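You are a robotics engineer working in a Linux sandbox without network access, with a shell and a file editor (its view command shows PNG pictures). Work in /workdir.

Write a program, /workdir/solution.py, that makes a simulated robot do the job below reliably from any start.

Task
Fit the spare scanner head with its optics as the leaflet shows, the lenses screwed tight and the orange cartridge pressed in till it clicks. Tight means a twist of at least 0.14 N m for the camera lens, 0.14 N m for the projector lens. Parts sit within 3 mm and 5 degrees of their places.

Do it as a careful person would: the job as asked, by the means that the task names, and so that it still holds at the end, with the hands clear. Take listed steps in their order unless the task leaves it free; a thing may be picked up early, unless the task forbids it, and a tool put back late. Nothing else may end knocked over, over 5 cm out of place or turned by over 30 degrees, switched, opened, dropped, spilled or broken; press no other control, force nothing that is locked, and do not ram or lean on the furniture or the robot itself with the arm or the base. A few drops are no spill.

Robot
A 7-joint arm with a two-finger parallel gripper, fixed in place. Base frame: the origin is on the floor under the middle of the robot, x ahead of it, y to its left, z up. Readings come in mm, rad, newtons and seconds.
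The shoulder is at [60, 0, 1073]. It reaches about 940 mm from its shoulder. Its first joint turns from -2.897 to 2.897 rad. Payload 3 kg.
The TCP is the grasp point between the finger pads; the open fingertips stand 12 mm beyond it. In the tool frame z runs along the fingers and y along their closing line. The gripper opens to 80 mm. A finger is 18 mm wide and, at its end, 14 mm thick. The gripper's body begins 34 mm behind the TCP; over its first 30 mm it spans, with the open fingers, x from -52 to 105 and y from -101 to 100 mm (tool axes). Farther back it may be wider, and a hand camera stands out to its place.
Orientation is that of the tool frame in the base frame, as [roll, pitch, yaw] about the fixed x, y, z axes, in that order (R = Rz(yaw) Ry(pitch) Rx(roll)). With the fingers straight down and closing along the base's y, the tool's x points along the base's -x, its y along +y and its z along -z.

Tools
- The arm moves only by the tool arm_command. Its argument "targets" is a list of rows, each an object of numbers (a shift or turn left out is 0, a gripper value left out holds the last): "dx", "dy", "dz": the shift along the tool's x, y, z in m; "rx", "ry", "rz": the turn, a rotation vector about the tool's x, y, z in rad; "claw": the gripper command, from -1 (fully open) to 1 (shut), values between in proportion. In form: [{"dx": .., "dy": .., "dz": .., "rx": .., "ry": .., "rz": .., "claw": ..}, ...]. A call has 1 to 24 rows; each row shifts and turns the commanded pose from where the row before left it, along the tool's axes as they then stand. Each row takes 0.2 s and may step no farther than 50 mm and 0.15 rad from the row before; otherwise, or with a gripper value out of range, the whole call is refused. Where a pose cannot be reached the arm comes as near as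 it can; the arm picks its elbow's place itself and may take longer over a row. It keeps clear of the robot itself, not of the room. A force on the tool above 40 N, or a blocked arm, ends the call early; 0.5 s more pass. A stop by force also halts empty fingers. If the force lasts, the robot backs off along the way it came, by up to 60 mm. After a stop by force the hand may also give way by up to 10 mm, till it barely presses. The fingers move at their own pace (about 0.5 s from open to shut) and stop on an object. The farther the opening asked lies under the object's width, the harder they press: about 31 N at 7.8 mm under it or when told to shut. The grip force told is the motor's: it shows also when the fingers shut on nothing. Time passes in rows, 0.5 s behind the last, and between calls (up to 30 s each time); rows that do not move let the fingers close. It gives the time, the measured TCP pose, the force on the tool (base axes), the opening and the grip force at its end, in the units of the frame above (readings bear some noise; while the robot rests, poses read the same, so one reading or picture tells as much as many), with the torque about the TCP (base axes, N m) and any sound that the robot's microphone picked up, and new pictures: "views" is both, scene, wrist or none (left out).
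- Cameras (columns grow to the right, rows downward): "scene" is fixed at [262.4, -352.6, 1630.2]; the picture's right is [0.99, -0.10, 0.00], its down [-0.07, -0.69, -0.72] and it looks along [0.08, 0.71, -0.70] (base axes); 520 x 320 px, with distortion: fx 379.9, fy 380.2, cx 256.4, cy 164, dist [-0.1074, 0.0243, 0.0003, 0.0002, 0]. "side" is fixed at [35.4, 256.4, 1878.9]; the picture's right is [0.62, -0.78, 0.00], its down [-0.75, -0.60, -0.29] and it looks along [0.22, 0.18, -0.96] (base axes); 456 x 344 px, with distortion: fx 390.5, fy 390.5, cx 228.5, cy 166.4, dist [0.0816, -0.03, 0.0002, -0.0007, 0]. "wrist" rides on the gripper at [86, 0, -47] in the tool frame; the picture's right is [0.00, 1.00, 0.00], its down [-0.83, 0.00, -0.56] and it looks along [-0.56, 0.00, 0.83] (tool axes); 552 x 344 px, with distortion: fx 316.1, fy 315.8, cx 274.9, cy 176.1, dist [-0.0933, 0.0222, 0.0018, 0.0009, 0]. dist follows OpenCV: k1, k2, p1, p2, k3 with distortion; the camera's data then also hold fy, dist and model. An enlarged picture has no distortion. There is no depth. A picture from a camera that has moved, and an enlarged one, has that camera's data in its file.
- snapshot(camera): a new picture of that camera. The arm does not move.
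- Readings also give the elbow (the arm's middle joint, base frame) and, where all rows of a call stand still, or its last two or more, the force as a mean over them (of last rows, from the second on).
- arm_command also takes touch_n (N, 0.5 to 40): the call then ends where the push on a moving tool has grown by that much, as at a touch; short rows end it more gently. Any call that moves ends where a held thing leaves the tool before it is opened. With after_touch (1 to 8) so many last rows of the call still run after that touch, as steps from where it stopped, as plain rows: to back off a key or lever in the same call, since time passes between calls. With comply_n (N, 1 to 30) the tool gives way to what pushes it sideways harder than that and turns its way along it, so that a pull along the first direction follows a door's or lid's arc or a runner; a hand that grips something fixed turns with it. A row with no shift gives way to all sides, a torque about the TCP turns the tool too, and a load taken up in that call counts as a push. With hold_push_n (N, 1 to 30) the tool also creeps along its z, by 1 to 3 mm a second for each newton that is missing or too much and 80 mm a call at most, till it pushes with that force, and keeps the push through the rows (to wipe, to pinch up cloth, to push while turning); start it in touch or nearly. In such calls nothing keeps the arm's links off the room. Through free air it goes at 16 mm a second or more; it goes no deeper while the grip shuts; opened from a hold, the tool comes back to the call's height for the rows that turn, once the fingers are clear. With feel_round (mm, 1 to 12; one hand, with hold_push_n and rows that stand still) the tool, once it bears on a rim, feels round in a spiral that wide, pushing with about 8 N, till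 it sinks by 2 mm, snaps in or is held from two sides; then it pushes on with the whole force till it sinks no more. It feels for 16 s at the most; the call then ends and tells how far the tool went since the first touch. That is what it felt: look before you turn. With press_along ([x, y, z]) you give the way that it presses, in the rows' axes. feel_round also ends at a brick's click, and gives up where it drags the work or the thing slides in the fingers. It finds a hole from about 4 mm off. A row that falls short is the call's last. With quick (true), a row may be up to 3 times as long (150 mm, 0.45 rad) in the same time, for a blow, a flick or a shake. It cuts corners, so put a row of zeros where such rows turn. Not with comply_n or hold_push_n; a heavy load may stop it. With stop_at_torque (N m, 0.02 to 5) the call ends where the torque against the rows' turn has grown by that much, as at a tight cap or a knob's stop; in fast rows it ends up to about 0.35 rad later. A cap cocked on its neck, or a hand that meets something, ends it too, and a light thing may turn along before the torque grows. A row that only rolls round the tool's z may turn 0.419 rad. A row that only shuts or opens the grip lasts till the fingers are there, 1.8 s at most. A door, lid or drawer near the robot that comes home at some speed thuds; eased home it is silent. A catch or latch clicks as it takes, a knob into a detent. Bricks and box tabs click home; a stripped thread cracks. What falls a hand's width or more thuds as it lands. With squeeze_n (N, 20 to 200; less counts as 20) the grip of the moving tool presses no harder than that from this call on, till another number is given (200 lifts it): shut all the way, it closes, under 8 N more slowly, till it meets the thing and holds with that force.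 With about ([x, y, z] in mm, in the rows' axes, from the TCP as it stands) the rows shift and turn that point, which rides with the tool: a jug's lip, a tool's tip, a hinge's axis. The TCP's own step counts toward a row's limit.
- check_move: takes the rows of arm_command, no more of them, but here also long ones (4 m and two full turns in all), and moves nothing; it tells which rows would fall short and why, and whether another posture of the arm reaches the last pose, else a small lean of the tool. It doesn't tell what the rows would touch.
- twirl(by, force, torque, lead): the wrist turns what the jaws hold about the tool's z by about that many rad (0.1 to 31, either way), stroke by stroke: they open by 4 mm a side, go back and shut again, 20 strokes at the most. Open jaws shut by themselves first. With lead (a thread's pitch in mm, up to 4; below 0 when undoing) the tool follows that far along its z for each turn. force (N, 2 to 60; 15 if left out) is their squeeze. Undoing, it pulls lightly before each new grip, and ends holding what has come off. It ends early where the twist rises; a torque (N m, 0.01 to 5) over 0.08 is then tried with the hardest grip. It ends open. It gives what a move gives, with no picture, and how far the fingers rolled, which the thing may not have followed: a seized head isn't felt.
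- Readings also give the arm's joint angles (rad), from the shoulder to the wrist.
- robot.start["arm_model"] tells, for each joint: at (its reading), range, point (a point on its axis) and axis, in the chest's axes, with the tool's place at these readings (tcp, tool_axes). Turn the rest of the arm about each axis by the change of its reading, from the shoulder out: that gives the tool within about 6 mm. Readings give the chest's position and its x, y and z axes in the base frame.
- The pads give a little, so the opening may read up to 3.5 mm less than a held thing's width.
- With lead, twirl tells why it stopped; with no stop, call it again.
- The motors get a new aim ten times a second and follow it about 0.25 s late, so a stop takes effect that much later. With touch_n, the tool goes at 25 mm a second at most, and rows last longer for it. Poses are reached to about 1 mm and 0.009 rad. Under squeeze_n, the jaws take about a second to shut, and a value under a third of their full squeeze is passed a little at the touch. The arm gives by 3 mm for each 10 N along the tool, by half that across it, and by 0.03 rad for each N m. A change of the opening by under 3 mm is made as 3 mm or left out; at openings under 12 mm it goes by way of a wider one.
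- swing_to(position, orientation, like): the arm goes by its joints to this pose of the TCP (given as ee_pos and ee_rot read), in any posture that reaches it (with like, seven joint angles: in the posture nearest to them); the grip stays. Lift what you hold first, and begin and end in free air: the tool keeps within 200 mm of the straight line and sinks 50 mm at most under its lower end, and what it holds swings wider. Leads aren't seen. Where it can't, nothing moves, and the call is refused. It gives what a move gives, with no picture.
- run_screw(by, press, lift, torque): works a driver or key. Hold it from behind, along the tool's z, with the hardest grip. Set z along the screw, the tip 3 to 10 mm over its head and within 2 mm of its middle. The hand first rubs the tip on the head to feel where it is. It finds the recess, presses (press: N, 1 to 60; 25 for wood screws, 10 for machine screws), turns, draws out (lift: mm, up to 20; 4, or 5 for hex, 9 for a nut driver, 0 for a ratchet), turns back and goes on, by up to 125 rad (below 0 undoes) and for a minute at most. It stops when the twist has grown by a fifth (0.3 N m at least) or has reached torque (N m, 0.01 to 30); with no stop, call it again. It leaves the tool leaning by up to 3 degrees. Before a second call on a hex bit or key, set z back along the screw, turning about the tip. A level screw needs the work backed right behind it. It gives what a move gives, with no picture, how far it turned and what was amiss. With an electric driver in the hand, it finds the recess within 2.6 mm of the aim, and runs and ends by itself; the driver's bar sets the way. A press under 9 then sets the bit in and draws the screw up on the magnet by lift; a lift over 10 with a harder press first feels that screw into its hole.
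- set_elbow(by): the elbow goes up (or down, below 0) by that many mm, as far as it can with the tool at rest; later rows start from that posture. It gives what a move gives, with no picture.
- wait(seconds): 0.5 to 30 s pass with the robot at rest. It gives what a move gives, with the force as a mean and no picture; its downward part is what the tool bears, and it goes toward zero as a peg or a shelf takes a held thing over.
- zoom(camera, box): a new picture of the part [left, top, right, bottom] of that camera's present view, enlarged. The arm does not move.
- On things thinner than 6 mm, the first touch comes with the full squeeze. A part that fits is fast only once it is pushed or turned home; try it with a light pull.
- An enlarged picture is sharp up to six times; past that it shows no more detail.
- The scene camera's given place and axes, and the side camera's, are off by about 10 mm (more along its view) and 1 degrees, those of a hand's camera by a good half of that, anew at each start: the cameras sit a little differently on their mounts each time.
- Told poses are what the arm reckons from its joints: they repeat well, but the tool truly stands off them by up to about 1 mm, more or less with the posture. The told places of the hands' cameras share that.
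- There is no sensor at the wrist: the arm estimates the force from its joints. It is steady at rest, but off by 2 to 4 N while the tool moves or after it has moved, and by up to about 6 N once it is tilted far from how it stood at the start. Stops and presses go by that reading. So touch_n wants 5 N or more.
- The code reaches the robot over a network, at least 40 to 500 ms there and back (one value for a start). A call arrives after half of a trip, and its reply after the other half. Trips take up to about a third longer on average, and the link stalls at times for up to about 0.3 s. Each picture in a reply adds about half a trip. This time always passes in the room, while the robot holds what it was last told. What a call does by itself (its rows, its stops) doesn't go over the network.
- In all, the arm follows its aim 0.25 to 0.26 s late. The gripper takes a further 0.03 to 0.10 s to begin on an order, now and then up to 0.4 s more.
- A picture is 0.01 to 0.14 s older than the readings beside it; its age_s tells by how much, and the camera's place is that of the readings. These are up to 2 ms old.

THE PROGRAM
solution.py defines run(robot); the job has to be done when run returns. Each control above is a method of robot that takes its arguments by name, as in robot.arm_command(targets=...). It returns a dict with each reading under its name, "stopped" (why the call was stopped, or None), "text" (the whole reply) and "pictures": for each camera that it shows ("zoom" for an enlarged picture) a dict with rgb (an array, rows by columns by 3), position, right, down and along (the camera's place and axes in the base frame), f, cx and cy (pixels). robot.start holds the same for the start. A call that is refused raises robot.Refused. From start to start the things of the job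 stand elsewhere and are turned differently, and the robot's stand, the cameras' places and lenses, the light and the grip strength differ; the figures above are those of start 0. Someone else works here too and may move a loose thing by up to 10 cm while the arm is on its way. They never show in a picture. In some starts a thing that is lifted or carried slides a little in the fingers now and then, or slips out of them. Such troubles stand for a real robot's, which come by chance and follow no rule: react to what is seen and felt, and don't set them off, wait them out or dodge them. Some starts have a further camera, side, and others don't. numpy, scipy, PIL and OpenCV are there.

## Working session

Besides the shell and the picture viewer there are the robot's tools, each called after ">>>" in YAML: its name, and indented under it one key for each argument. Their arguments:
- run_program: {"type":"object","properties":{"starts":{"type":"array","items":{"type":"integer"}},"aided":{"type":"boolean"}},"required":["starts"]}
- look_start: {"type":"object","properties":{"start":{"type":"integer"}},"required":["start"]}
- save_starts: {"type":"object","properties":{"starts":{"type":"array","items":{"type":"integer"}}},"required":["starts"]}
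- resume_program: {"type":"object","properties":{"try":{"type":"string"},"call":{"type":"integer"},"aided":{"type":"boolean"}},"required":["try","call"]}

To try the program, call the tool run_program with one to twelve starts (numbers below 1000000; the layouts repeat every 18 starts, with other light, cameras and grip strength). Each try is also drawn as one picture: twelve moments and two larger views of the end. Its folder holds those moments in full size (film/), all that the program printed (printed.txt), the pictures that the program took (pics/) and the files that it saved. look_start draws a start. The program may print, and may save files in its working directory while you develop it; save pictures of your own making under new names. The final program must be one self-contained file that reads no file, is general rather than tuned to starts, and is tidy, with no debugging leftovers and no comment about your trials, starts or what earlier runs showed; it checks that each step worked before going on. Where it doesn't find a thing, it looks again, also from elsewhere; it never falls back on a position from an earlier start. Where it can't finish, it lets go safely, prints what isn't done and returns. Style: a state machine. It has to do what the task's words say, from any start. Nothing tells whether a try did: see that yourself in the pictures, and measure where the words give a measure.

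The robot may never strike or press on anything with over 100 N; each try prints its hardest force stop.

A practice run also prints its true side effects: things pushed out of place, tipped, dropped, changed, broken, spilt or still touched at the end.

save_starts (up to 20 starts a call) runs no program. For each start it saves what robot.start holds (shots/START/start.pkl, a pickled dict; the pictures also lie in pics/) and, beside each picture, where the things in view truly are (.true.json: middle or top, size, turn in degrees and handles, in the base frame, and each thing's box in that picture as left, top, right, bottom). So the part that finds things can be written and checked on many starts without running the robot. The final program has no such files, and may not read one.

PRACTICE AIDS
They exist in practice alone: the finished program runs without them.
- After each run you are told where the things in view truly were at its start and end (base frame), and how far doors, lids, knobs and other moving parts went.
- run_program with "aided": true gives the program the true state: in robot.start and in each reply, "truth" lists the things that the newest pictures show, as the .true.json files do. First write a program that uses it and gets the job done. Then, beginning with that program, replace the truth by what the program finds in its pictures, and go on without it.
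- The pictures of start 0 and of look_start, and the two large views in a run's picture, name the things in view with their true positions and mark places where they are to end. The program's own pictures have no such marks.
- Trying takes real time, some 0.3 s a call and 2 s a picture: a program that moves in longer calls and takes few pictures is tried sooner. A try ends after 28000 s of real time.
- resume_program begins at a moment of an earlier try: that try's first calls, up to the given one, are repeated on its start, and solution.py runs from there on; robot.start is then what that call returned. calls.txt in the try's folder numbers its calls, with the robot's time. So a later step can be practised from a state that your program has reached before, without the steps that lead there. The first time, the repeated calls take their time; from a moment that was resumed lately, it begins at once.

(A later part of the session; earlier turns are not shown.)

View /workdir/v/a.png

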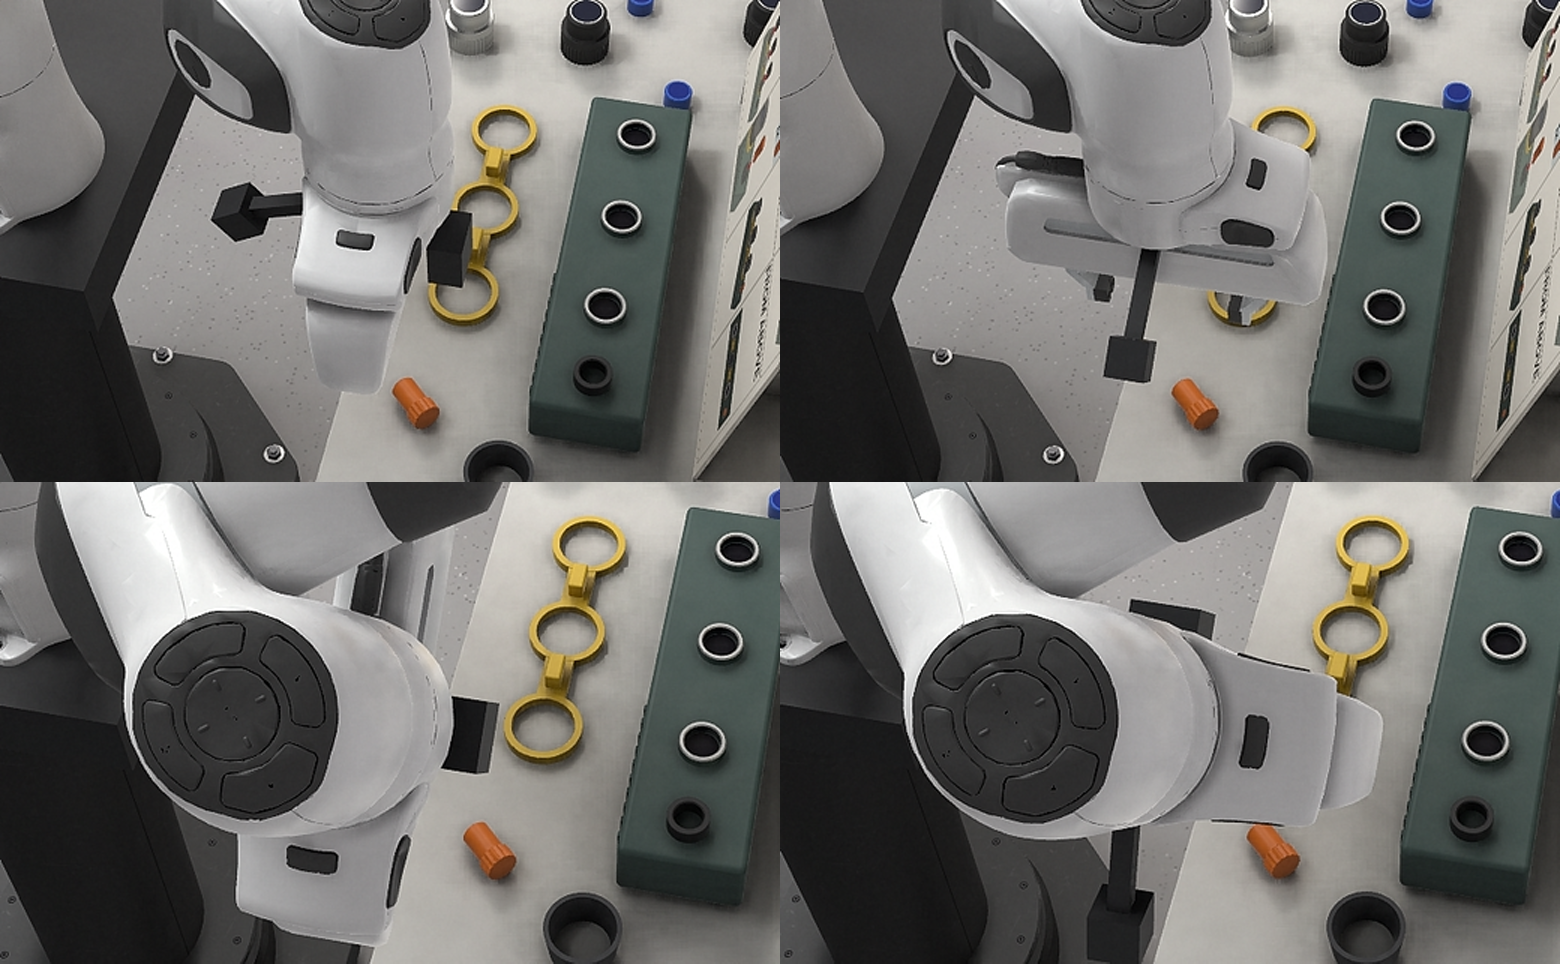

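```bash
cd /workdir && wc -l src/*.py && cat src/a_base.py src/c_arm.py
```

```text
  193 src/a_base.py
  290 src/b_vision.py
  167 src/c_arm.py
  161 src/d_plan.py
   64 src/dev.py
  306 src/e_job.py
   24 src/x1.py
 1205 total
"""Fit the spare scanner head: filters, lenses, guard, hoods and drying cartridge.

Lengths are in mm and angles in rad. Places are kept in the bench frame: its origin is on
the table under the middle of the head, x points to the wall, y to the left and z up.
A tool pose is [x, y, z, yaw, pitch, roll]; with all angles zero the fingers point down and
the hand camera is on the robot's side, and a positive pitch raises that camera.
"""
from dataclasses import dataclass
from functools import cached_property
from itertools import combinations, product

import cv2
import numpy as np
from numpy.linalg import inv, norm
from scipy.ndimage import gaussian_filter1d, map_coordinates
from scipy.optimize import least_squares
from scipy.spatial.transform import Rotation


class Setback(Exception):
    """A step did not go as it should; the program takes stock and tries again."""


# ---------------------------------------------------------------- geometry

UP, YAW, PITCH = np.eye(6)[2:5]


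def frame(position=(0, 0, 0), turn=(0, 0, 0)):
    matrix = np.eye(4)
    matrix[:3, :3] = Rotation.from_rotvec(turn).as_matrix()
    matrix[:3, 3] = position
    return matrix


def apply(matrix, points):
    return np.asarray(points, float) @ matrix[:3, :3].T + matrix[:3, 3]


def nudged(matrix, change):
    """The frame shifted by change[:3] and turned about its own origin by change[3:6]."""
    result = frame(matrix[:3, 3] + change[:3], change[3:6])
    result[:3, :3] = result[:3, :3] @ matrix[:3, :3]
    return result


def tool_frame(pose):
    matrix = frame(pose[:3])
    matrix[:3, :3] = Rotation.from_euler("ZYX", [pose[3], np.pi + pose[4], pose[5]]).as_matrix()
    return matrix


def tool_pose(matrix, near_yaw):
    yaw, pitch, roll = Rotation.from_matrix(np.diag([-1., 1, -1]) @ matrix[:3, :3]).as_euler("ZYX")
    return np.r_[matrix[:3, 3], near_yaw + wrap(-yaw - near_yaw), pitch, roll]


def wrap(angle):
    return (angle + np.pi) % (2 * np.pi) - np.pi


def heading(vector):
    return np.arctan2(vector[1], vector[0])


def between(start, goal, step, turn):
    """Evenly spaced poses after start, up to goal."""
    change = goal - start
    count = max(1, int(np.ceil(max(norm(change[:3]) / step, norm(change[3:]) / turn))))
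    return [start + change * (k + 1) / count for k in range(count)]


@dataclass
class Solid:
    """A box or, with two half sizes (radius and half height), a cylinder."""
    place: np.ndarray
    half: tuple

    def distance(self, points):
        local = np.abs((points - self.place[:3, 3]) @ self.place[:3, :3])
        if len(self.half) == 2:
            local = np.stack([np.hypot(local[..., 0], local[..., 1]), local[..., 2]], -1)
        outside = local - self.half
        return norm(np.maximum(outside, 0), axis=-1) + np.minimum(outside.max(-1), 0)

    def skin(self, spacing=12):
        """Points spread over the surface."""
        half = self.half if len(self.half) == 3 else (self.half[0], *self.half)
        grid = np.array(list(product(*(np.linspace(-h, h, int(2 * h / spacing) + 2) for h in half))))
        points = grid[np.isclose(np.abs(grid), half).any(1)]
        if len(self.half) == 2:
            points[:, :2] /= np.maximum(norm(points[:, :2], axis=1, keepdims=True) / half[0], 1)
        return apply(self.place, points)


def box(x, y, z):
    spans = np.array([x, y, z], float)
    return Solid(frame(spans.mean(1)), tuple(np.ptp(spans, axis=1) / 2))


# ---------------------------------------------------------------- the things of the job

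@dataclass(frozen=True)
class Round:
    """A cone, a hole through one, or a flat disc, about the z axis of a part."""
    low: float
    low_radius: float
    high: float
    high_radius: float
    hole: bool = False
    offset: float = 0.


@dataclass(frozen=True)
class Kind:
    name: str
    colour: str
    outline: tuple      # what is looked for, with heights from the middle of the part
    radius: float
    height: float
    width: float = 0.   # between the pads
    tips: float = 0.    # height of the fingertips over the underside, in the grip
    seat: float = 0.    # height of the underside once the part is set in
    entry: float = 0.   # how far above that it can catch on a rim


FILTER = Kind("filter", "blue", (Round(-9, 12.5, 9, 12.5),), 12.5, 18, 25, 10, 55, 8)
CAMERA = Kind("camera lens", "dark", (Round(-25, 23, 5, 23), Round(5, 19, 25, 19),
                                      Round(25, 16.4, 25, 16.4, True)), 23, 50, 38, 31.5, 58, 5)
PROJECTOR = Kind("projector lens", "dark", (Round(25, 15, 25, 15),), 23, 50, 38, 31.5, 58, 5)
HOOD = Kind("hood", "dark", (Round(-14, 23.5, 14, 27),), 27, 28, 53, 14, 85, 20)
CARTRIDGE = Kind("cartridge", "orange", (Round(-19, 10, 7, 10), Round(7, 12, 19, 12)),
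                 12, 38, 24, 26, 55, 12)
GUARD = Kind("guard", "yellow", tuple(Round(-12, radius, -4, radius, radius < 25, offset)
                                      for offset in (-90, 0, 90) for radius in (24, 29.5)),
             29.5, 24, 12, 15, 55, 50)
GUARD_RING = Kind("guard ring", "yellow", GUARD.outline[2:4], 29.5, 24)
MOUNT = Kind("mount", "bright", (Round(0, 17, 0, 17), Round(0, 13, 0, 13, True)), 17, 0)
LENSES = (CAMERA, PROJECTOR)

USUAL_TABLE_HEIGHT = 740
TABLE_HALF = (200, 545)
MOUNT_PITCH, MOUNT_HEIGHT = 90, 62
MOUNTS_Y, PORT_Y, TAB_OFFSET = (115, 25, -65), -130, 45
THREAD_TURNS, THREAD_DEPTH = 3, 3
FURNITURE = (
    box((-45, 45), (-160, 160), (0, 55)),                               # head
    *(Solid(frame((0, y, 59)), (17, 4)) for y in MOUNTS_Y),
    Solid(frame((0, PORT_Y, 61)), (16, 6)),
    box((85, 200), (-223, 223), (0, 70)),                               # shelf
    Solid(frame((148, 0, 215), (0, 0.34, 0)), (10, 211, 160)),          # leaflet
    box((200, 600), (-900, 900), (0, 900)),                             # wall
)


@dataclass(eq=False)
class Part:
    kind: Kind
    place: np.ndarray       # origin in its middle, z along its axis
    support: float = 1.     # share of its outline that lies on edges in the picture

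    @property
    def middle(self):
        return self.place[:3, 3]

    @property
    def axis(self):
        return self.place[:3, 2]

    @property
    def upright(self):
        return self.axis[2] > 0.9

    def solids(self):
        if self.kind is GUARD:
            return [Solid(self.place @ frame((0, 0, -8)), (30, 120, 4)),
                    Solid(self.place, (6, 56, 12))]
        return [Solid(self.place, (self.kind.radius, self.kind.height / 2))]

    def skin(self):
        return np.vstack([solid.skin(8) for solid in self.solids()])

    def seen_from(self, matrix):
        return Part(self.kind, matrix @ self.place)


def standing(kind, x, y, floor=0., yaw=0.):
    return Part(kind, frame((x, y, floor + kind.height / 2), (0, 0, yaw)))


def lying(kind, x, y, yaw):
    """The part on its side, its top end toward yaw."""
    return Part(kind, frame((x, y, kind.radius - 1), (0, 0, yaw)) @ frame(turn=(0, 1.49, 0)))


# ---------------------------------------------------------------- the arm

FULLY_OPEN = 80
WRIST_BACK, WRIST_SIDE, ARM_LENGTH = 207, 88, 715
HAND_BODY = np.vstack([solid.skin(14) for solid in (
    box((-20, 20), (-101, 101), (-45, -34)),
    box((-32, 32), (-104, 101), (-100, -45)),
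    box((-46, 46), (-90, 46), (-250, -100)),
    box((72, 112), (-18, 18), (-80, -38)),       # camera
    box((-52, 72), (-18, 18), (-85, -40)))])


def fingers(opening):
    """Points on each of the two fingers, in the tool frame."""
    half = opening / 2
    finger = np.vstack([box((-9, 9), (half, half + 14), (-6, 12)).skin(7),
                        box((-11, 11), (half, half + 26), (-34, -12)).skin(9)])
    return finger, finger * [1, -1, 1]


def camera_frame(picture):
    matrix = frame(picture["position"])
    matrix[:3, :3] = np.array([picture["right"], picture["down"], picture["along"]]).T
    return matrix


def claw(opening):
    return float(np.clip(1 - 2 * opening / FULLY_OPEN, -1, 1))


class Arm:
    """Moves and looks in the bench frame, and keeps track of the commanded pose."""

    def __init__(self, robot):
        self.robot = robot
        self.reply = robot.start
        self.sounds = ""
        self.bench = np.eye(4)
        self.aim = tool_pose(self.tool, 0)
        self.mount = inv(self.tool) @ camera_frame(robot.start["pictures"]["wrist"])
        self.shoulder = np.add(robot.start["chest position"], robot.start["arm_model"]["point"][1])

    @property
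    def tool(self):
        turn = Rotation.from_euler("xyz", self.reply["ee_rot"]).as_rotvec()
        return inv(self.bench) @ frame(self.reply["ee_pos"], turn)

    @property
    def pose(self):
        return tool_pose(self.tool, self.aim[3])

    @property
    def width(self):
        return self.reply["width"]

    def shift_bench(self, change):
        """Let the bench frame be this frame from now on."""
        self.bench = self.bench @ change
        self.shoulder = apply(inv(change), self.shoulder)
        self.aim = tool_pose(inv(change) @ tool_frame(self.aim), self.aim[3] - heading(change[:, 0]))

    def bearing(self, point):
        return heading(point[:3] - self.shoulder)

    def wrist(self, pose):
        tool = tool_frame(pose)
        behind = apply(tool, [0, 0, -WRIST_BACK])
        inward = self.shoulder - behind
        inward -= tool[:3, 2] * (inward @ tool[:3, 2])
        return behind + WRIST_SIDE * inward / norm(inward)

    def reaches(self, pose):
        return (norm(self.wrist(pose) - self.shoulder) < ARM_LENGTH
                and -1.75 < pose[3] - self.bearing(pose) < 3.45)

    def rows(self, poses):
        frames = [tool_frame(pose) for pose in (self.aim, *poses)]
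        steps = [inv(before) @ after for before, after in zip(frames, frames[1:])]
        return [dict(zip(("dx", "dy", "dz", "rx", "ry", "rz"),
                         [*(step[:3, 3] / 1000).tolist(),
                          *Rotation.from_matrix(step[:3, :3]).as_rotvec().tolist()]))
                for step in steps]

    def can_follow(self, poses):
        """Whether the robot itself finds this path within reach."""
        path = [pose for start, goal in zip((self.aim, *poses), poses)
                for pose in between(start, goal, 400, 0.9)]
        try:
            return "fall short" not in self.robot.check_move(targets=self.rows(path))["text"]
        except self.robot.Refused:
            return False

    def command(self, rows, goal, **options):
        """Run the rows, which lead to goal. Tells whether they ran to their end."""
        self.reply = self.robot.arm_command(targets=rows, **options)
        self.sounds += str(self.reply.get("heard", ""))
        self.aim = np.array(goal, float)
        yielding = self.reply["stopped"] or "hold_push_n" in options
        self.aim += (self.pose - self.aim) * (1 if yielding else 0.3)
        return not self.reply["stopped"]

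    def advance(self, goal, step=45, opening=None, **options):
        """Go straight to goal. Tells whether nothing stopped the arm."""
        poses = between(self.aim, np.asarray(goal, float), step, 0.14)
        while poses:
            rows = self.rows(poses[:24])
            if opening is not None:
                rows[0]["claw"] = claw(opening)
            if not self.command(rows, poses[:24][-1], **options):
                return False
            poses = poses[24:]
        return True

    def move(self, goal, **options):
        if not self.advance(goal, **options):
            raise Setback(f"the arm was stopped: {self.reply['stopped']}")

    def roll(self, angle, step, **options):
        """Turn the hand clockwise about its own axis. Tells whether nothing stopped it."""
        count = int(np.ceil(abs(angle) / step))
        return self.command([{"rz": angle / count}] * count, self.aim - angle * YAW, **options)

    def grip(self, opening):
        self.command([{"claw": claw(opening)}], self.aim)

    def look(self):
        """A picture from the hand camera, with the fingers masked."""
        self.command([{}], self.aim, views="wrist")
        cover = [apply(self.tool, finger * [1.15, 1, 1.1]) for finger in fingers(self.width - 2)]
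        return View(self.reply["pictures"]["wrist"], self.tool @ self.mount, cover)

    def calibrate(self, shots):
        """From (view, tool frame) pairs of the mounts, correct the camera's place and the bench."""
        rings = [standing(MOUNT, 0, y, MOUNT_HEIGHT) for y in MOUNTS_Y]
        spread = np.r_[[6] * 3, [0.015] * 3, [20] * 3, 0, 0, 0.05, [0.1] * 3 * len(shots)]

        def pose_cameras(values):
            change = values * spread
            for (view, tool), slack in zip(shots, change[12:].reshape(-1, 3)):
                view.camera = (frame(slack) @ inv(frame(change[6:9], change[9:12])) @ tool
                               @ nudged(self.mount, change))

        def misses(values):
            pose_cameras(values)
            return np.concatenate([values] + [((view.project(points) - found) * normals).sum(1)
                                              for view, points, found, normals in seen])

        values = np.zeros(len(spread))
        for reach, span in ((16, 3), (0, 3), (0, 2)):
            pose_cameras(values)
            seen = []
            for (view, _), ring in product(shots, rings):
                match = slid(view, ring, reach)
                points, found, normals = sightings(view, match, span)
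                if match.support > 0.6 and len(points) > 50:
                    seen.append((view, apply(ring.place, points), found, normals))
            if len(seen) < 2 * len(shots):
                raise Setback("the mounts were not seen clearly")
            fit = least_squares(misses, values, loss="soft_l1", f_scale=1.5)
            values = fit.x
        if np.median(np.abs(fit.fun)) > 0.8:
            raise Setback("the pictures of the mounts do not agree")
        change = values * spread
        self.mount = nudged(self.mount, change)
        self.shift_bench(frame(change[6:9], change[9:12]))
```

```bash
cd /workdir && cat src/d_plan.py src/e_job.py
```

```text
# ---------------------------------------------------------------- planning

HOVER = 95
FINGER_ROOM = 16
LEAN_TO_PICK, TURN_TO_STAND = -0.38, 1.42


@dataclass
class Grasp:
    pose: np.ndarray
    width: float
    purpose: str        # "fit" the part, "stand" it up, or only "shift" it to a better place

    @property
    def opening(self):
        return min(self.width + FINGER_ROOM, FULLY_OPEN)

    def backed(self, distance):
        return np.r_[apply(tool_frame(self.pose), [0, 0, -distance]), self.pose[3:]]


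def grip_at(point, tips, yaw, pitch=0., roll=0., width=0.):
    """The pose over point with the lowest corner of the fingers at the height tips."""
    drop = 12 * np.cos(pitch) + 9 * abs(np.sin(pitch)) + (width / 2 + 20) * abs(np.sin(roll))
    return np.array([point[0], point[1], tips + drop, yaw, pitch, roll])


def grasp_choices(part):
    """Groups of grasps of the part, the most useful group first."""
    kind, turns = part.kind, np.array([-2, -1, 0, 1, 2]) * np.pi
    floor = part.middle[2] - kind.height / 2
    if kind is GUARD:
        tabs = apply(part.place, [[0, -TAB_OFFSET, 0], [0, TAB_OFFSET, 0]])
        yaw = heading(part.place[:, 0])
        yield [Grasp(grip_at(tab, floor + kind.tips, across), kind.width, "fit")
               for tab in tabs for across in yaw + np.pi / 2 + turns]
        yield [Grasp(grip_at(tab, floor + kind.tips, along), 22, "shift")
               for tab in tabs for along in yaw + turns]
    elif part.upright:
        for leans in ((0,), (-0.2, 0.2), (-0.35, 0.4), (0.55,), (0.7,), (0.85,)):
            yield [Grasp(grip_at(part.middle, floor + kind.tips, yaw, lean), kind.width,
                         "shift" if lean else "fit")
                   for lean in leans for yaw in np.arange(-2.55, 4.3, 0.15)]
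    else:
        yaw, width = heading(-part.axis), 2 * kind.radius
        tips = max(part.middle[2] - 10, 2.5)
        top = part.middle + part.axis * (kind.height / 2 - 5)
        yield [Grasp(grip_at(top, tips, along, LEAN_TO_PICK), width, "stand")
               for along in yaw + turns[::2]]
        for leans, rolls in (((0,), (0,)), ((-0.3, 0, 0.3, 0.6), (-0.15, 0, 0.15))):
            yield [Grasp(grip_at(top, tips, along, lean, roll, width), width, "shift")
                   for along in yaw + turns for lean in leans for roll in rolls]


class Bench:
    """What stands where, and the ways for the hand among these things."""

    def __init__(self, arm):
        self.arm = arm
        self.loose, self.fitted = [], []

    def fixtures(self):
        return [*FURNITURE, *(solid for part in self.fitted for solid in part.solids())]

    def obstacles(self, but=None):
        return self.fixtures() + [solid for part in self.loose if part is not but
                                  for solid in part.solids()]

    def note(self, view, kinds):
        """Bring the loose parts up to date with this view."""
        found = parts_in(view, kinds, self.fixtures())
        for part in self.loose:
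            pixels = outline(view, part)[1]
            plain = (view.read(view.free, pixels).all()
                     and in_sight(view, part.skin()[::9] + [0, 0, 4], self.obstacles(part)).all())
            if not (plain and fitted(view, part, ON_TABLE).support < 0.5):
                found.append(Part(part.kind, part.place, 0.5))
        self.loose = distinct(found)

    def clearance(self, poses, opening, held=None, but=None):
        """The least gap between the hand, with what it holds, and the things around."""
        shape = np.vstack([HAND_BODY, *fingers(opening), *([held.skin()] if held else [])])
        solids, least = self.obstacles(but), np.inf
        for pose in poses:
            points = apply(tool_frame(pose), shape)
            near = [solid for solid in solids if solid.distance(pose[:3]) < 150] + list(FURNITURE[-2:])
            least = min(least, distance_to(near, points).min(), points[:, 2].min() + 8,
                        distance_to(solids, self.arm.wrist(pose)) - 65)
        return least

    def grasps(self, part):
        """The grasps of the part that are in reach and leave room, the best first."""
        narrow = []
        for group in grasp_choices(part):
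            rated = []
            for grasp in group:
                way = [grasp.pose, grasp.backed(30), grasp.backed(HOVER)]
                if self.arm.reaches(way[0]) and self.arm.reaches(way[2]):
                    room = self.clearance(way, grasp.opening, but=part)
                    handy = np.pi / 2 if part.kind is GUARD and grasp.purpose == "fit" else 0
                    rated.append((min(room, 9) - abs(grasp.pose[3] - handy), room, grasp))
            rated.sort(key=lambda entry: -entry[0])
            yield from [grasp for _, room, grasp in rated if room >= 4][:4]
            narrow += [(room, grasp) for _, room, grasp in rated if 1 < room < 4]
        yield from [grasp for _, grasp in sorted(narrow, key=lambda entry: -entry[0])[:4]]

    def routes(self, goal, opening, held=None):
        """Clear ways from the arm's pose to goal, the lowest and shortest first."""
        start = self.arm.aim
        margin = min(14, self.clearance([start, goal], opening, held) - 1)
        for rise, lane in product((0, 20, 45, 80, 130), (None, -20, -110, -250)):
            level = max(start[2], goal[2]) + rise
            way = [np.r_[pose[:2], level, pose[3:]] for pose in (start, goal)]
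            if lane is not None:
                way[1:1] = [np.r_[min(pose[0], lane), pose[1:]] for pose in way]
            way = [pose for before, pose in zip((start, *way), (*way, goal))
                   if np.abs(pose - before).max() > 1e-6]
            poses = [pose for before, after in zip((start, *way), way)
                     for pose in between(before, after, 25, 0.2)]
            if all(self.arm.reaches(pose) for pose in poses[:-1]) and all(
                    self.clearance([pose], opening, held) >= margin for pose in poses):
                yield way

    def way_to(self, goal, opening, held=None, then=()):
        """A clear way to goal that the robot can follow, and on through then; or None."""
        for _, way in zip(range(2), self.routes(np.array(goal, float), opening, held)):
            if self.arm.can_follow([*way, *then]):
                return way
        return None

    def rests(self, held, grasp):
        """Poses that set the held part on free table, from where it can be taken as it should be."""
        here = self.arm.aim
        pitch = grasp.pose[4] + TURN_TO_STAND * (grasp.purpose == "stand")
        spots = product(range(-150, 30, 30), range(-360, 361, 40), np.arange(-2.4, 4.3, 0.3))
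        for x, y, yaw in sorted(spots, key=lambda spot: np.hypot(spot[0] - here[0], spot[1] - here[1])
                                + 50 * abs(spot[2] - here[3])):
            pose = np.array([x, y, 0, yaw, pitch, grasp.pose[5]])
            part = held.seen_from(tool_frame(pose))
            skin = part.skin()
            pose[2] = -skin[:, 2].min()
            if (np.abs(skin[:, :2]).max(0) > np.subtract(TABLE_HALF, 15)).any():
                continue
            part = held.seen_from(tool_frame(pose))
            if part.upright:
                part = standing(part.kind, *part.middle[:2], yaw=heading(part.place[:, 0]))
            if (self.arm.reaches(pose) and distance_to(self.obstacles(), part.skin()).min() > 20
                    and self.clearance([pose, pose + 50 * UP], grasp.opening) > 7
                    and self.easy_to_take(part)):
                yield pose, part

    def easy_to_take(self, part):
        return any(self.arm.reaches(grasp.pose - 25 * np.r_[self.inward(part), 0, 0, 0, 0])
                   and abs(grasp.pose[3]) < 2 and self.clearance([grasp.pose], grasp.opening) > 8
                   for grasp in next(grasp_choices(part)))

    def inward(self, part):
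        toward = (self.arm.shoulder - part.middle)[:2]
        return toward / norm(toward)


# ---------------------------------------------------------------- the job

STEPS = (*((FILTER, y) for y in MOUNTS_Y),
         *zip((CAMERA, PROJECTOR, CAMERA), MOUNTS_Y),
         (GUARD, MOUNTS_Y[1]),
         *((HOOD, y) for y in MOUNTS_Y),
         (CARTRIDGE, PORT_Y))
CALIBRATION_POSES = ((-30, 25, 180, 0, 0, 0), (-20, 60, 150, 0.9, 0, 0), (-20, 50, 140, 0, 0, -0.3),
                     (-25, 25, 140, 0, 0.4, 0), (-10, 25, 112, 0, 0, 0), (-50, 25, 150, 0, -0.25, 0),
                     (-20, 0, 140, 0, 0, 0.3), (-20, -10, 150, -0.9, 0, 0))
SURVEY_POSES = ((-105, -300, 270, 0, 0.15, 0), (-105, 0, 270, 0, 0.15, 0), (-105, 300, 270, 0, 0.15, 0))
SEARCH_POSES = ((-60, 400, 230, 0.3, 0, 0), (-30, 250, 230, -0.5, 0, 0), (-150, 130, 230, 0, 0.2, 0),
                (-150, -130, 230, 0, 0.2, 0), (-30, -250, 230, 0.5, 0, 0), (-60, -400, 230, -0.3, 0, 0))
PARK_POSE = (-110, 0, 260, 0, 0, 0)
STROKE = 2.4
TOUCH = 8
MOST_SETBACKS = 5


class Job:
    """The state machine: each state is a method that returns the next state."""

    def __init__(self, robot):
        self.arm = Arm(robot)
        self.bench = Bench(self.arm)
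        self.calibrated = False
        self.setbacks = 0
        self.target = None      # the loose part that the hand is after
        self.grasp = None
        self.held = None        # the part in the hand, in the tool frame

    def run(self):
        state = self.find_head
        while state:
            try:
                state = state()
            except (Setback, self.arm.robot.Refused) as setback:
                print(f"{state.__name__}: {setback}")
                self.setbacks += 1
                if state == self.give_up:
                    break
                state = self.recover if self.setbacks <= MOST_SETBACKS else self.give_up
        left = STEPS[len(self.bench.fitted):]
        print("Not done: " + ", ".join(kind.name for kind, _ in left) if left else "The head is fitted.")

    @property
    def kind(self):
        return STEPS[len(self.bench.fitted)][0]

    @property
    def seat(self):
        kind, y = STEPS[len(self.bench.fitted)]
        return standing(kind, 0, y, kind.seat)

    def observe(self):
        view = self.arm.look()
        self.bench.note(view, dict.fromkeys(kind for kind, _ in STEPS[len(self.bench.fitted):]))
        return view

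    def follow(self, way, opening=None):
        for pose in way:
            self.arm.move(pose, opening=opening)

    def travel(self, goal):
        """Go to goal by a clear way, if there is one."""
        way = self.bench.way_to(goal, self.arm.width, self.held)
        self.follow(way or [])
        return way is not None

    # ---- taking stock

    def find_head(self):
        """Find the head from afar, then its mounts from above."""
        arm = self.arm
        pictures = arm.robot.start["pictures"]
        if self.setbacks:
            pictures = {name: arm.robot.snapshot(camera=name)["pictures"][name] for name in pictures}
        blocks = sorted((block for picture in pictures.values()
                         for block in green_blocks(View(picture, camera_frame(picture)))),
                        key=lambda block: block[0])
        if not blocks:
            arm.move(arm.aim + 0.5 * YAW)
            raise Setback("the head is not in sight")
        _, middle, along = blocks[self.setbacks % len(blocks)]
        yaw = heading(middle) + wrap(2 * (along + np.pi / 2 - heading(middle))) / 2
        arm.shift_bench(inv(arm.bench) @ frame((*middle, USUAL_TABLE_HEIGHT), (0, 0, yaw)))
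        self.follow([np.r_[-110, arm.aim[1], 260, arm.aim[3:]], (-90, MOUNTS_Y[1], 230, 0, 0, 0)])
        row = row_of_three(candidates(arm.look(), MOUNT, lambda spots: np.abs(spots[:, 0]) < 110,
                                      MOUNT_HEIGHT))
        if not row:
            raise Setback("the mounts are not in sight")
        arm.shift_bench(frame((*row[0][:2], 0), (0, 0, row[1] % np.pi - np.pi / 2))
                        @ frame((0, -MOUNTS_Y[1], 0)))
        return self.calibrate

    def calibrate(self):
        shots = []
        for pose in CALIBRATION_POSES:
            self.arm.move(pose)
            shots.append((self.arm.look(), self.arm.tool))
        self.arm.calibrate(shots)
        self.arm.move(self.arm.aim + 60 * UP)
        self.calibrated, self.setbacks = True, 0
        return self.survey

    def survey(self):
        """Look over the whole table, and from more places while the next part is missing."""
        for count, pose in enumerate(SURVEY_POSES + SEARCH_POSES):
            if count >= len(SURVEY_POSES) and any(part.kind is self.kind for part in self.bench.loose):
                break
            if self.travel(pose):
                self.observe()
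        if not any(part.kind is self.kind for part in self.bench.loose):
            raise Setback(f"no {self.kind.name} is to be seen")
        return self.choose

    # ---- picking up

    def choose(self):
        """Pick the part for the next step and go to where it can be seen closely."""
        if len(self.bench.fitted) == len(STEPS):
            return self.park
        parts = [part for part in self.bench.loose if part.kind is self.kind]
        if not parts:
            return self.survey
        for part in sorted(parts, key=lambda part: norm(part.middle - self.arm.shoulder)):
            for grasp in self.bench.grasps(part):
                way = self.bench.way_to(grasp.backed(HOVER), max(grasp.opening, self.arm.width),
                                        then=[grasp.pose])
                if way is not None:
                    self.target, self.grasp = part, grasp
                    self.follow(way, grasp.opening)
                    return self.sight
        raise Setback(f"the {self.kind.name} cannot be reached")

    def sight(self):
        """Measure the part from just above; if it has moved, plan anew."""
        view = self.observe()
        expected = self.target
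        self.target = next((part for part in self.bench.loose if part.kind is expected.kind
                            and norm(part.middle - expected.middle) < 6), None)
        if self.target is None:
            return self.choose
        self.target.place = fitted(view, self.target, ON_TABLE).place
        gap, grasp = min(((norm((grasp.pose - self.grasp.pose) * [1, 1, 1, 40, 400, 400]), grasp)
                          for group in grasp_choices(self.target) for grasp in group),
                         key=lambda entry: entry[0])
        if gap > 10 or self.bench.clearance([grasp.pose], grasp.opening, but=self.target) < 0.5:
            return self.choose
        self.grasp = grasp
        return self.take

    def take(self):
        arm, grasp = self.arm, self.grasp
        arm.move(grasp.backed(34))
        arm.move(grasp.pose, step=5, touch_n=TOUCH + 2)
        arm.grip(0)
        if not -5 < arm.width - grasp.width < 2.5:
            raise Setback(f"the fingers did not close on the {self.kind.name}")
        self.bench.loose.remove(self.target)
        self.held = centred(self.target.seen_from(inv(arm.tool)), grasp)
        arm.look()
        arm.move(arm.aim + 40 * UP, step=20)
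        return self.bring if grasp.purpose == "fit" else self.set_down

    def set_down(self):
        """Put the held part where, and the way round that, it is easy to take."""
        arm = self.arm
        for _, (pose, part) in zip(range(12), self.bench.rests(self.held, self.grasp)):
            way = self.bench.way_to(pose + 30 * UP, arm.width, self.held, then=[pose])
            if way is not None:
                self.follow(way)
                arm.look()
                arm.advance(pose - 4 * UP, step=4, touch_n=TOUCH)
                self.let_go(self.grasp.opening, 50)
                self.bench.loose.append(part)
                return self.choose
        raise Setback(f"there is no free place for the {self.kind.name}")

    def let_go(self, opening, rise):
        self.arm.grip(opening)
        self.held = None
        self.arm.move(self.arm.aim + rise * UP, step=25)

    # ---- fitting

    def seated_pose(self, yaw):
        """The tool pose at which the held part sits upright in its seat."""
        tool = tool_frame([0, 0, 0, yaw, 0, 0])
        tool = frame(turn=np.cross(tool[:3, :3] @ self.held.axis, [0, 0, 1])) @ tool
        tool[:3, 3] = self.seat.middle - tool[:3, :3] @ self.held.middle
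        return tool_pose(tool, yaw)

    def bring(self):
        """Carry the part over its seat."""
        yaw = {GUARD: np.copysign(np.pi / 2, self.grasp.pose[3]), CARTRIDGE: 0.8,
               CAMERA: STROKE / 2, PROJECTOR: STROKE / 2}.get(self.kind, 0)
        self.goal = self.seated_pose(yaw)
        if not self.travel(self.goal + (self.kind.entry + 16) * UP):
            raise Setback(f"there is no way to the seat of the {self.kind.name}")
        self.arm.look()
        self.arm.sounds = ""
        return self.insert

    def insert(self):
        """Lower the part till it bears; where it has caught on a rim, feel for the way in."""
        arm = self.arm
        allowed = 4.5 if self.kind is CARTRIDGE else 2.5
        for _ in range(3):
            arm.advance(self.goal - 4 * UP, step=4, touch_n=TOUCH)
            if arm.width < self.grasp.width - 6:
                raise Setback(f"the {self.kind.name} slipped out of the fingers")
            if arm.pose[2] - self.goal[2] < allowed:
                return self.screw if self.kind in LENSES else self.release
            arm.command([{}] * 3, arm.aim, hold_push_n=12, feel_round=3)
            self.goal[:2] = arm.pose[:2]
        raise Setback(f"the {self.kind.name} does not go in")

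    def screw(self):
        """Turn the lens in, stroke by stroke, slowly toward the end, till it is tight."""
        arm, thread, turned = self.arm, THREAD_TURNS * 2 * np.pi, 0.
        while turned < thread + 2 * np.pi:
            start, idle = arm.pose[3], arm.reply["ft_torque"][2]
            if turned < thread - 1:
                free = arm.roll(min(STROKE, thread - 0.6 - turned), 0.4, stop_at_torque=0.45)
            else:
                free = arm.roll(STROKE - 0.1, 0.1, stop_at_torque=0.4)
            turned += start - arm.pose[3]
            if not free and turned > thread - 0.5:
                arm.roll(0.12, 0.02)
                if arm.reply["ft_torque"][2] - idle > 0.3:
                    return self.release
            arm.grip(self.grasp.width + 10)
            arm.roll(arm.aim[3] - STROKE / 2, 0.4)
            sunk = THREAD_DEPTH * min(turned / thread, 1)
            arm.move(grip_at(self.seat.middle, self.kind.seat + self.kind.tips - sunk, STROKE / 2))
            arm.grip(0)
        raise Setback(f"the {self.kind.name} does not come tight")

    def release(self):
        opening = self.grasp.width + 10
        if self.kind is CARTRIDGE:
            self.let_go(opening, 25)
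            return self.press
        self.let_go(opening, HOVER)
        return self.inspect

    def press(self):
        """Push on the cartridge's cap with the shut fingers till it clicks."""
        arm = self.arm
        home = grip_at(self.seat.middle, CARTRIDGE.seat + CARTRIDGE.height, arm.aim[3])
        arm.grip(0)
        arm.move(home + 10 * UP)
        arm.advance(home - 2 * UP, step=3, touch_n=TOUCH)
        for force in (24, 30):
            arm.command([{}] * 10, arm.aim, hold_push_n=force)
            if "snap" in arm.sounds or "click" in arm.sounds:
                arm.move(home + HOVER * UP, step=25)
                return self.inspect
        raise Setback("the cartridge did not click")

    def inspect(self):
        """See that the part sits in its place."""
        self.arm.look()
        seat = self.seat
        if self.kind in LENSES:
            seat.middle[2] -= THREAD_DEPTH
        self.bench.fitted.append(seat)
        self.setbacks = 0
        return self.choose

    # ---- ending, and getting over a setback

    def recover(self):
        if not self.calibrated:
            return self.find_head
        if self.held and self.arm.width > self.grasp.width - 6:
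            self.arm.move(self.arm.aim + 60 * UP, step=20)
            return self.set_down
        self.let_go(self.grasp.opening if self.grasp else FULLY_OPEN, 60 * (self.arm.aim[2] < 200))
        return self.survey

    def give_up(self):
        self.travel(PARK_POSE)

    def park(self):
        self.travel(PARK_POSE)
        self.arm.look()


def centred(held, grasp):
    """The part as the closing pads leave it: midway between them and square to them."""
    if held.kind is GUARD:
        edge = held.place[:3, int(grasp.purpose == "fit")]
        square = frame(turn=(0, 0, -wrap(2 * heading(edge)) / 2))
        held = held.seen_from(square)
        held.middle[1] = 0 if grasp.purpose == "fit" else np.copysign(TAB_OFFSET, held.middle[1])
    else:
        held.middle[1] = 0
    return held


def run(robot):
    Job(robot).run()
```

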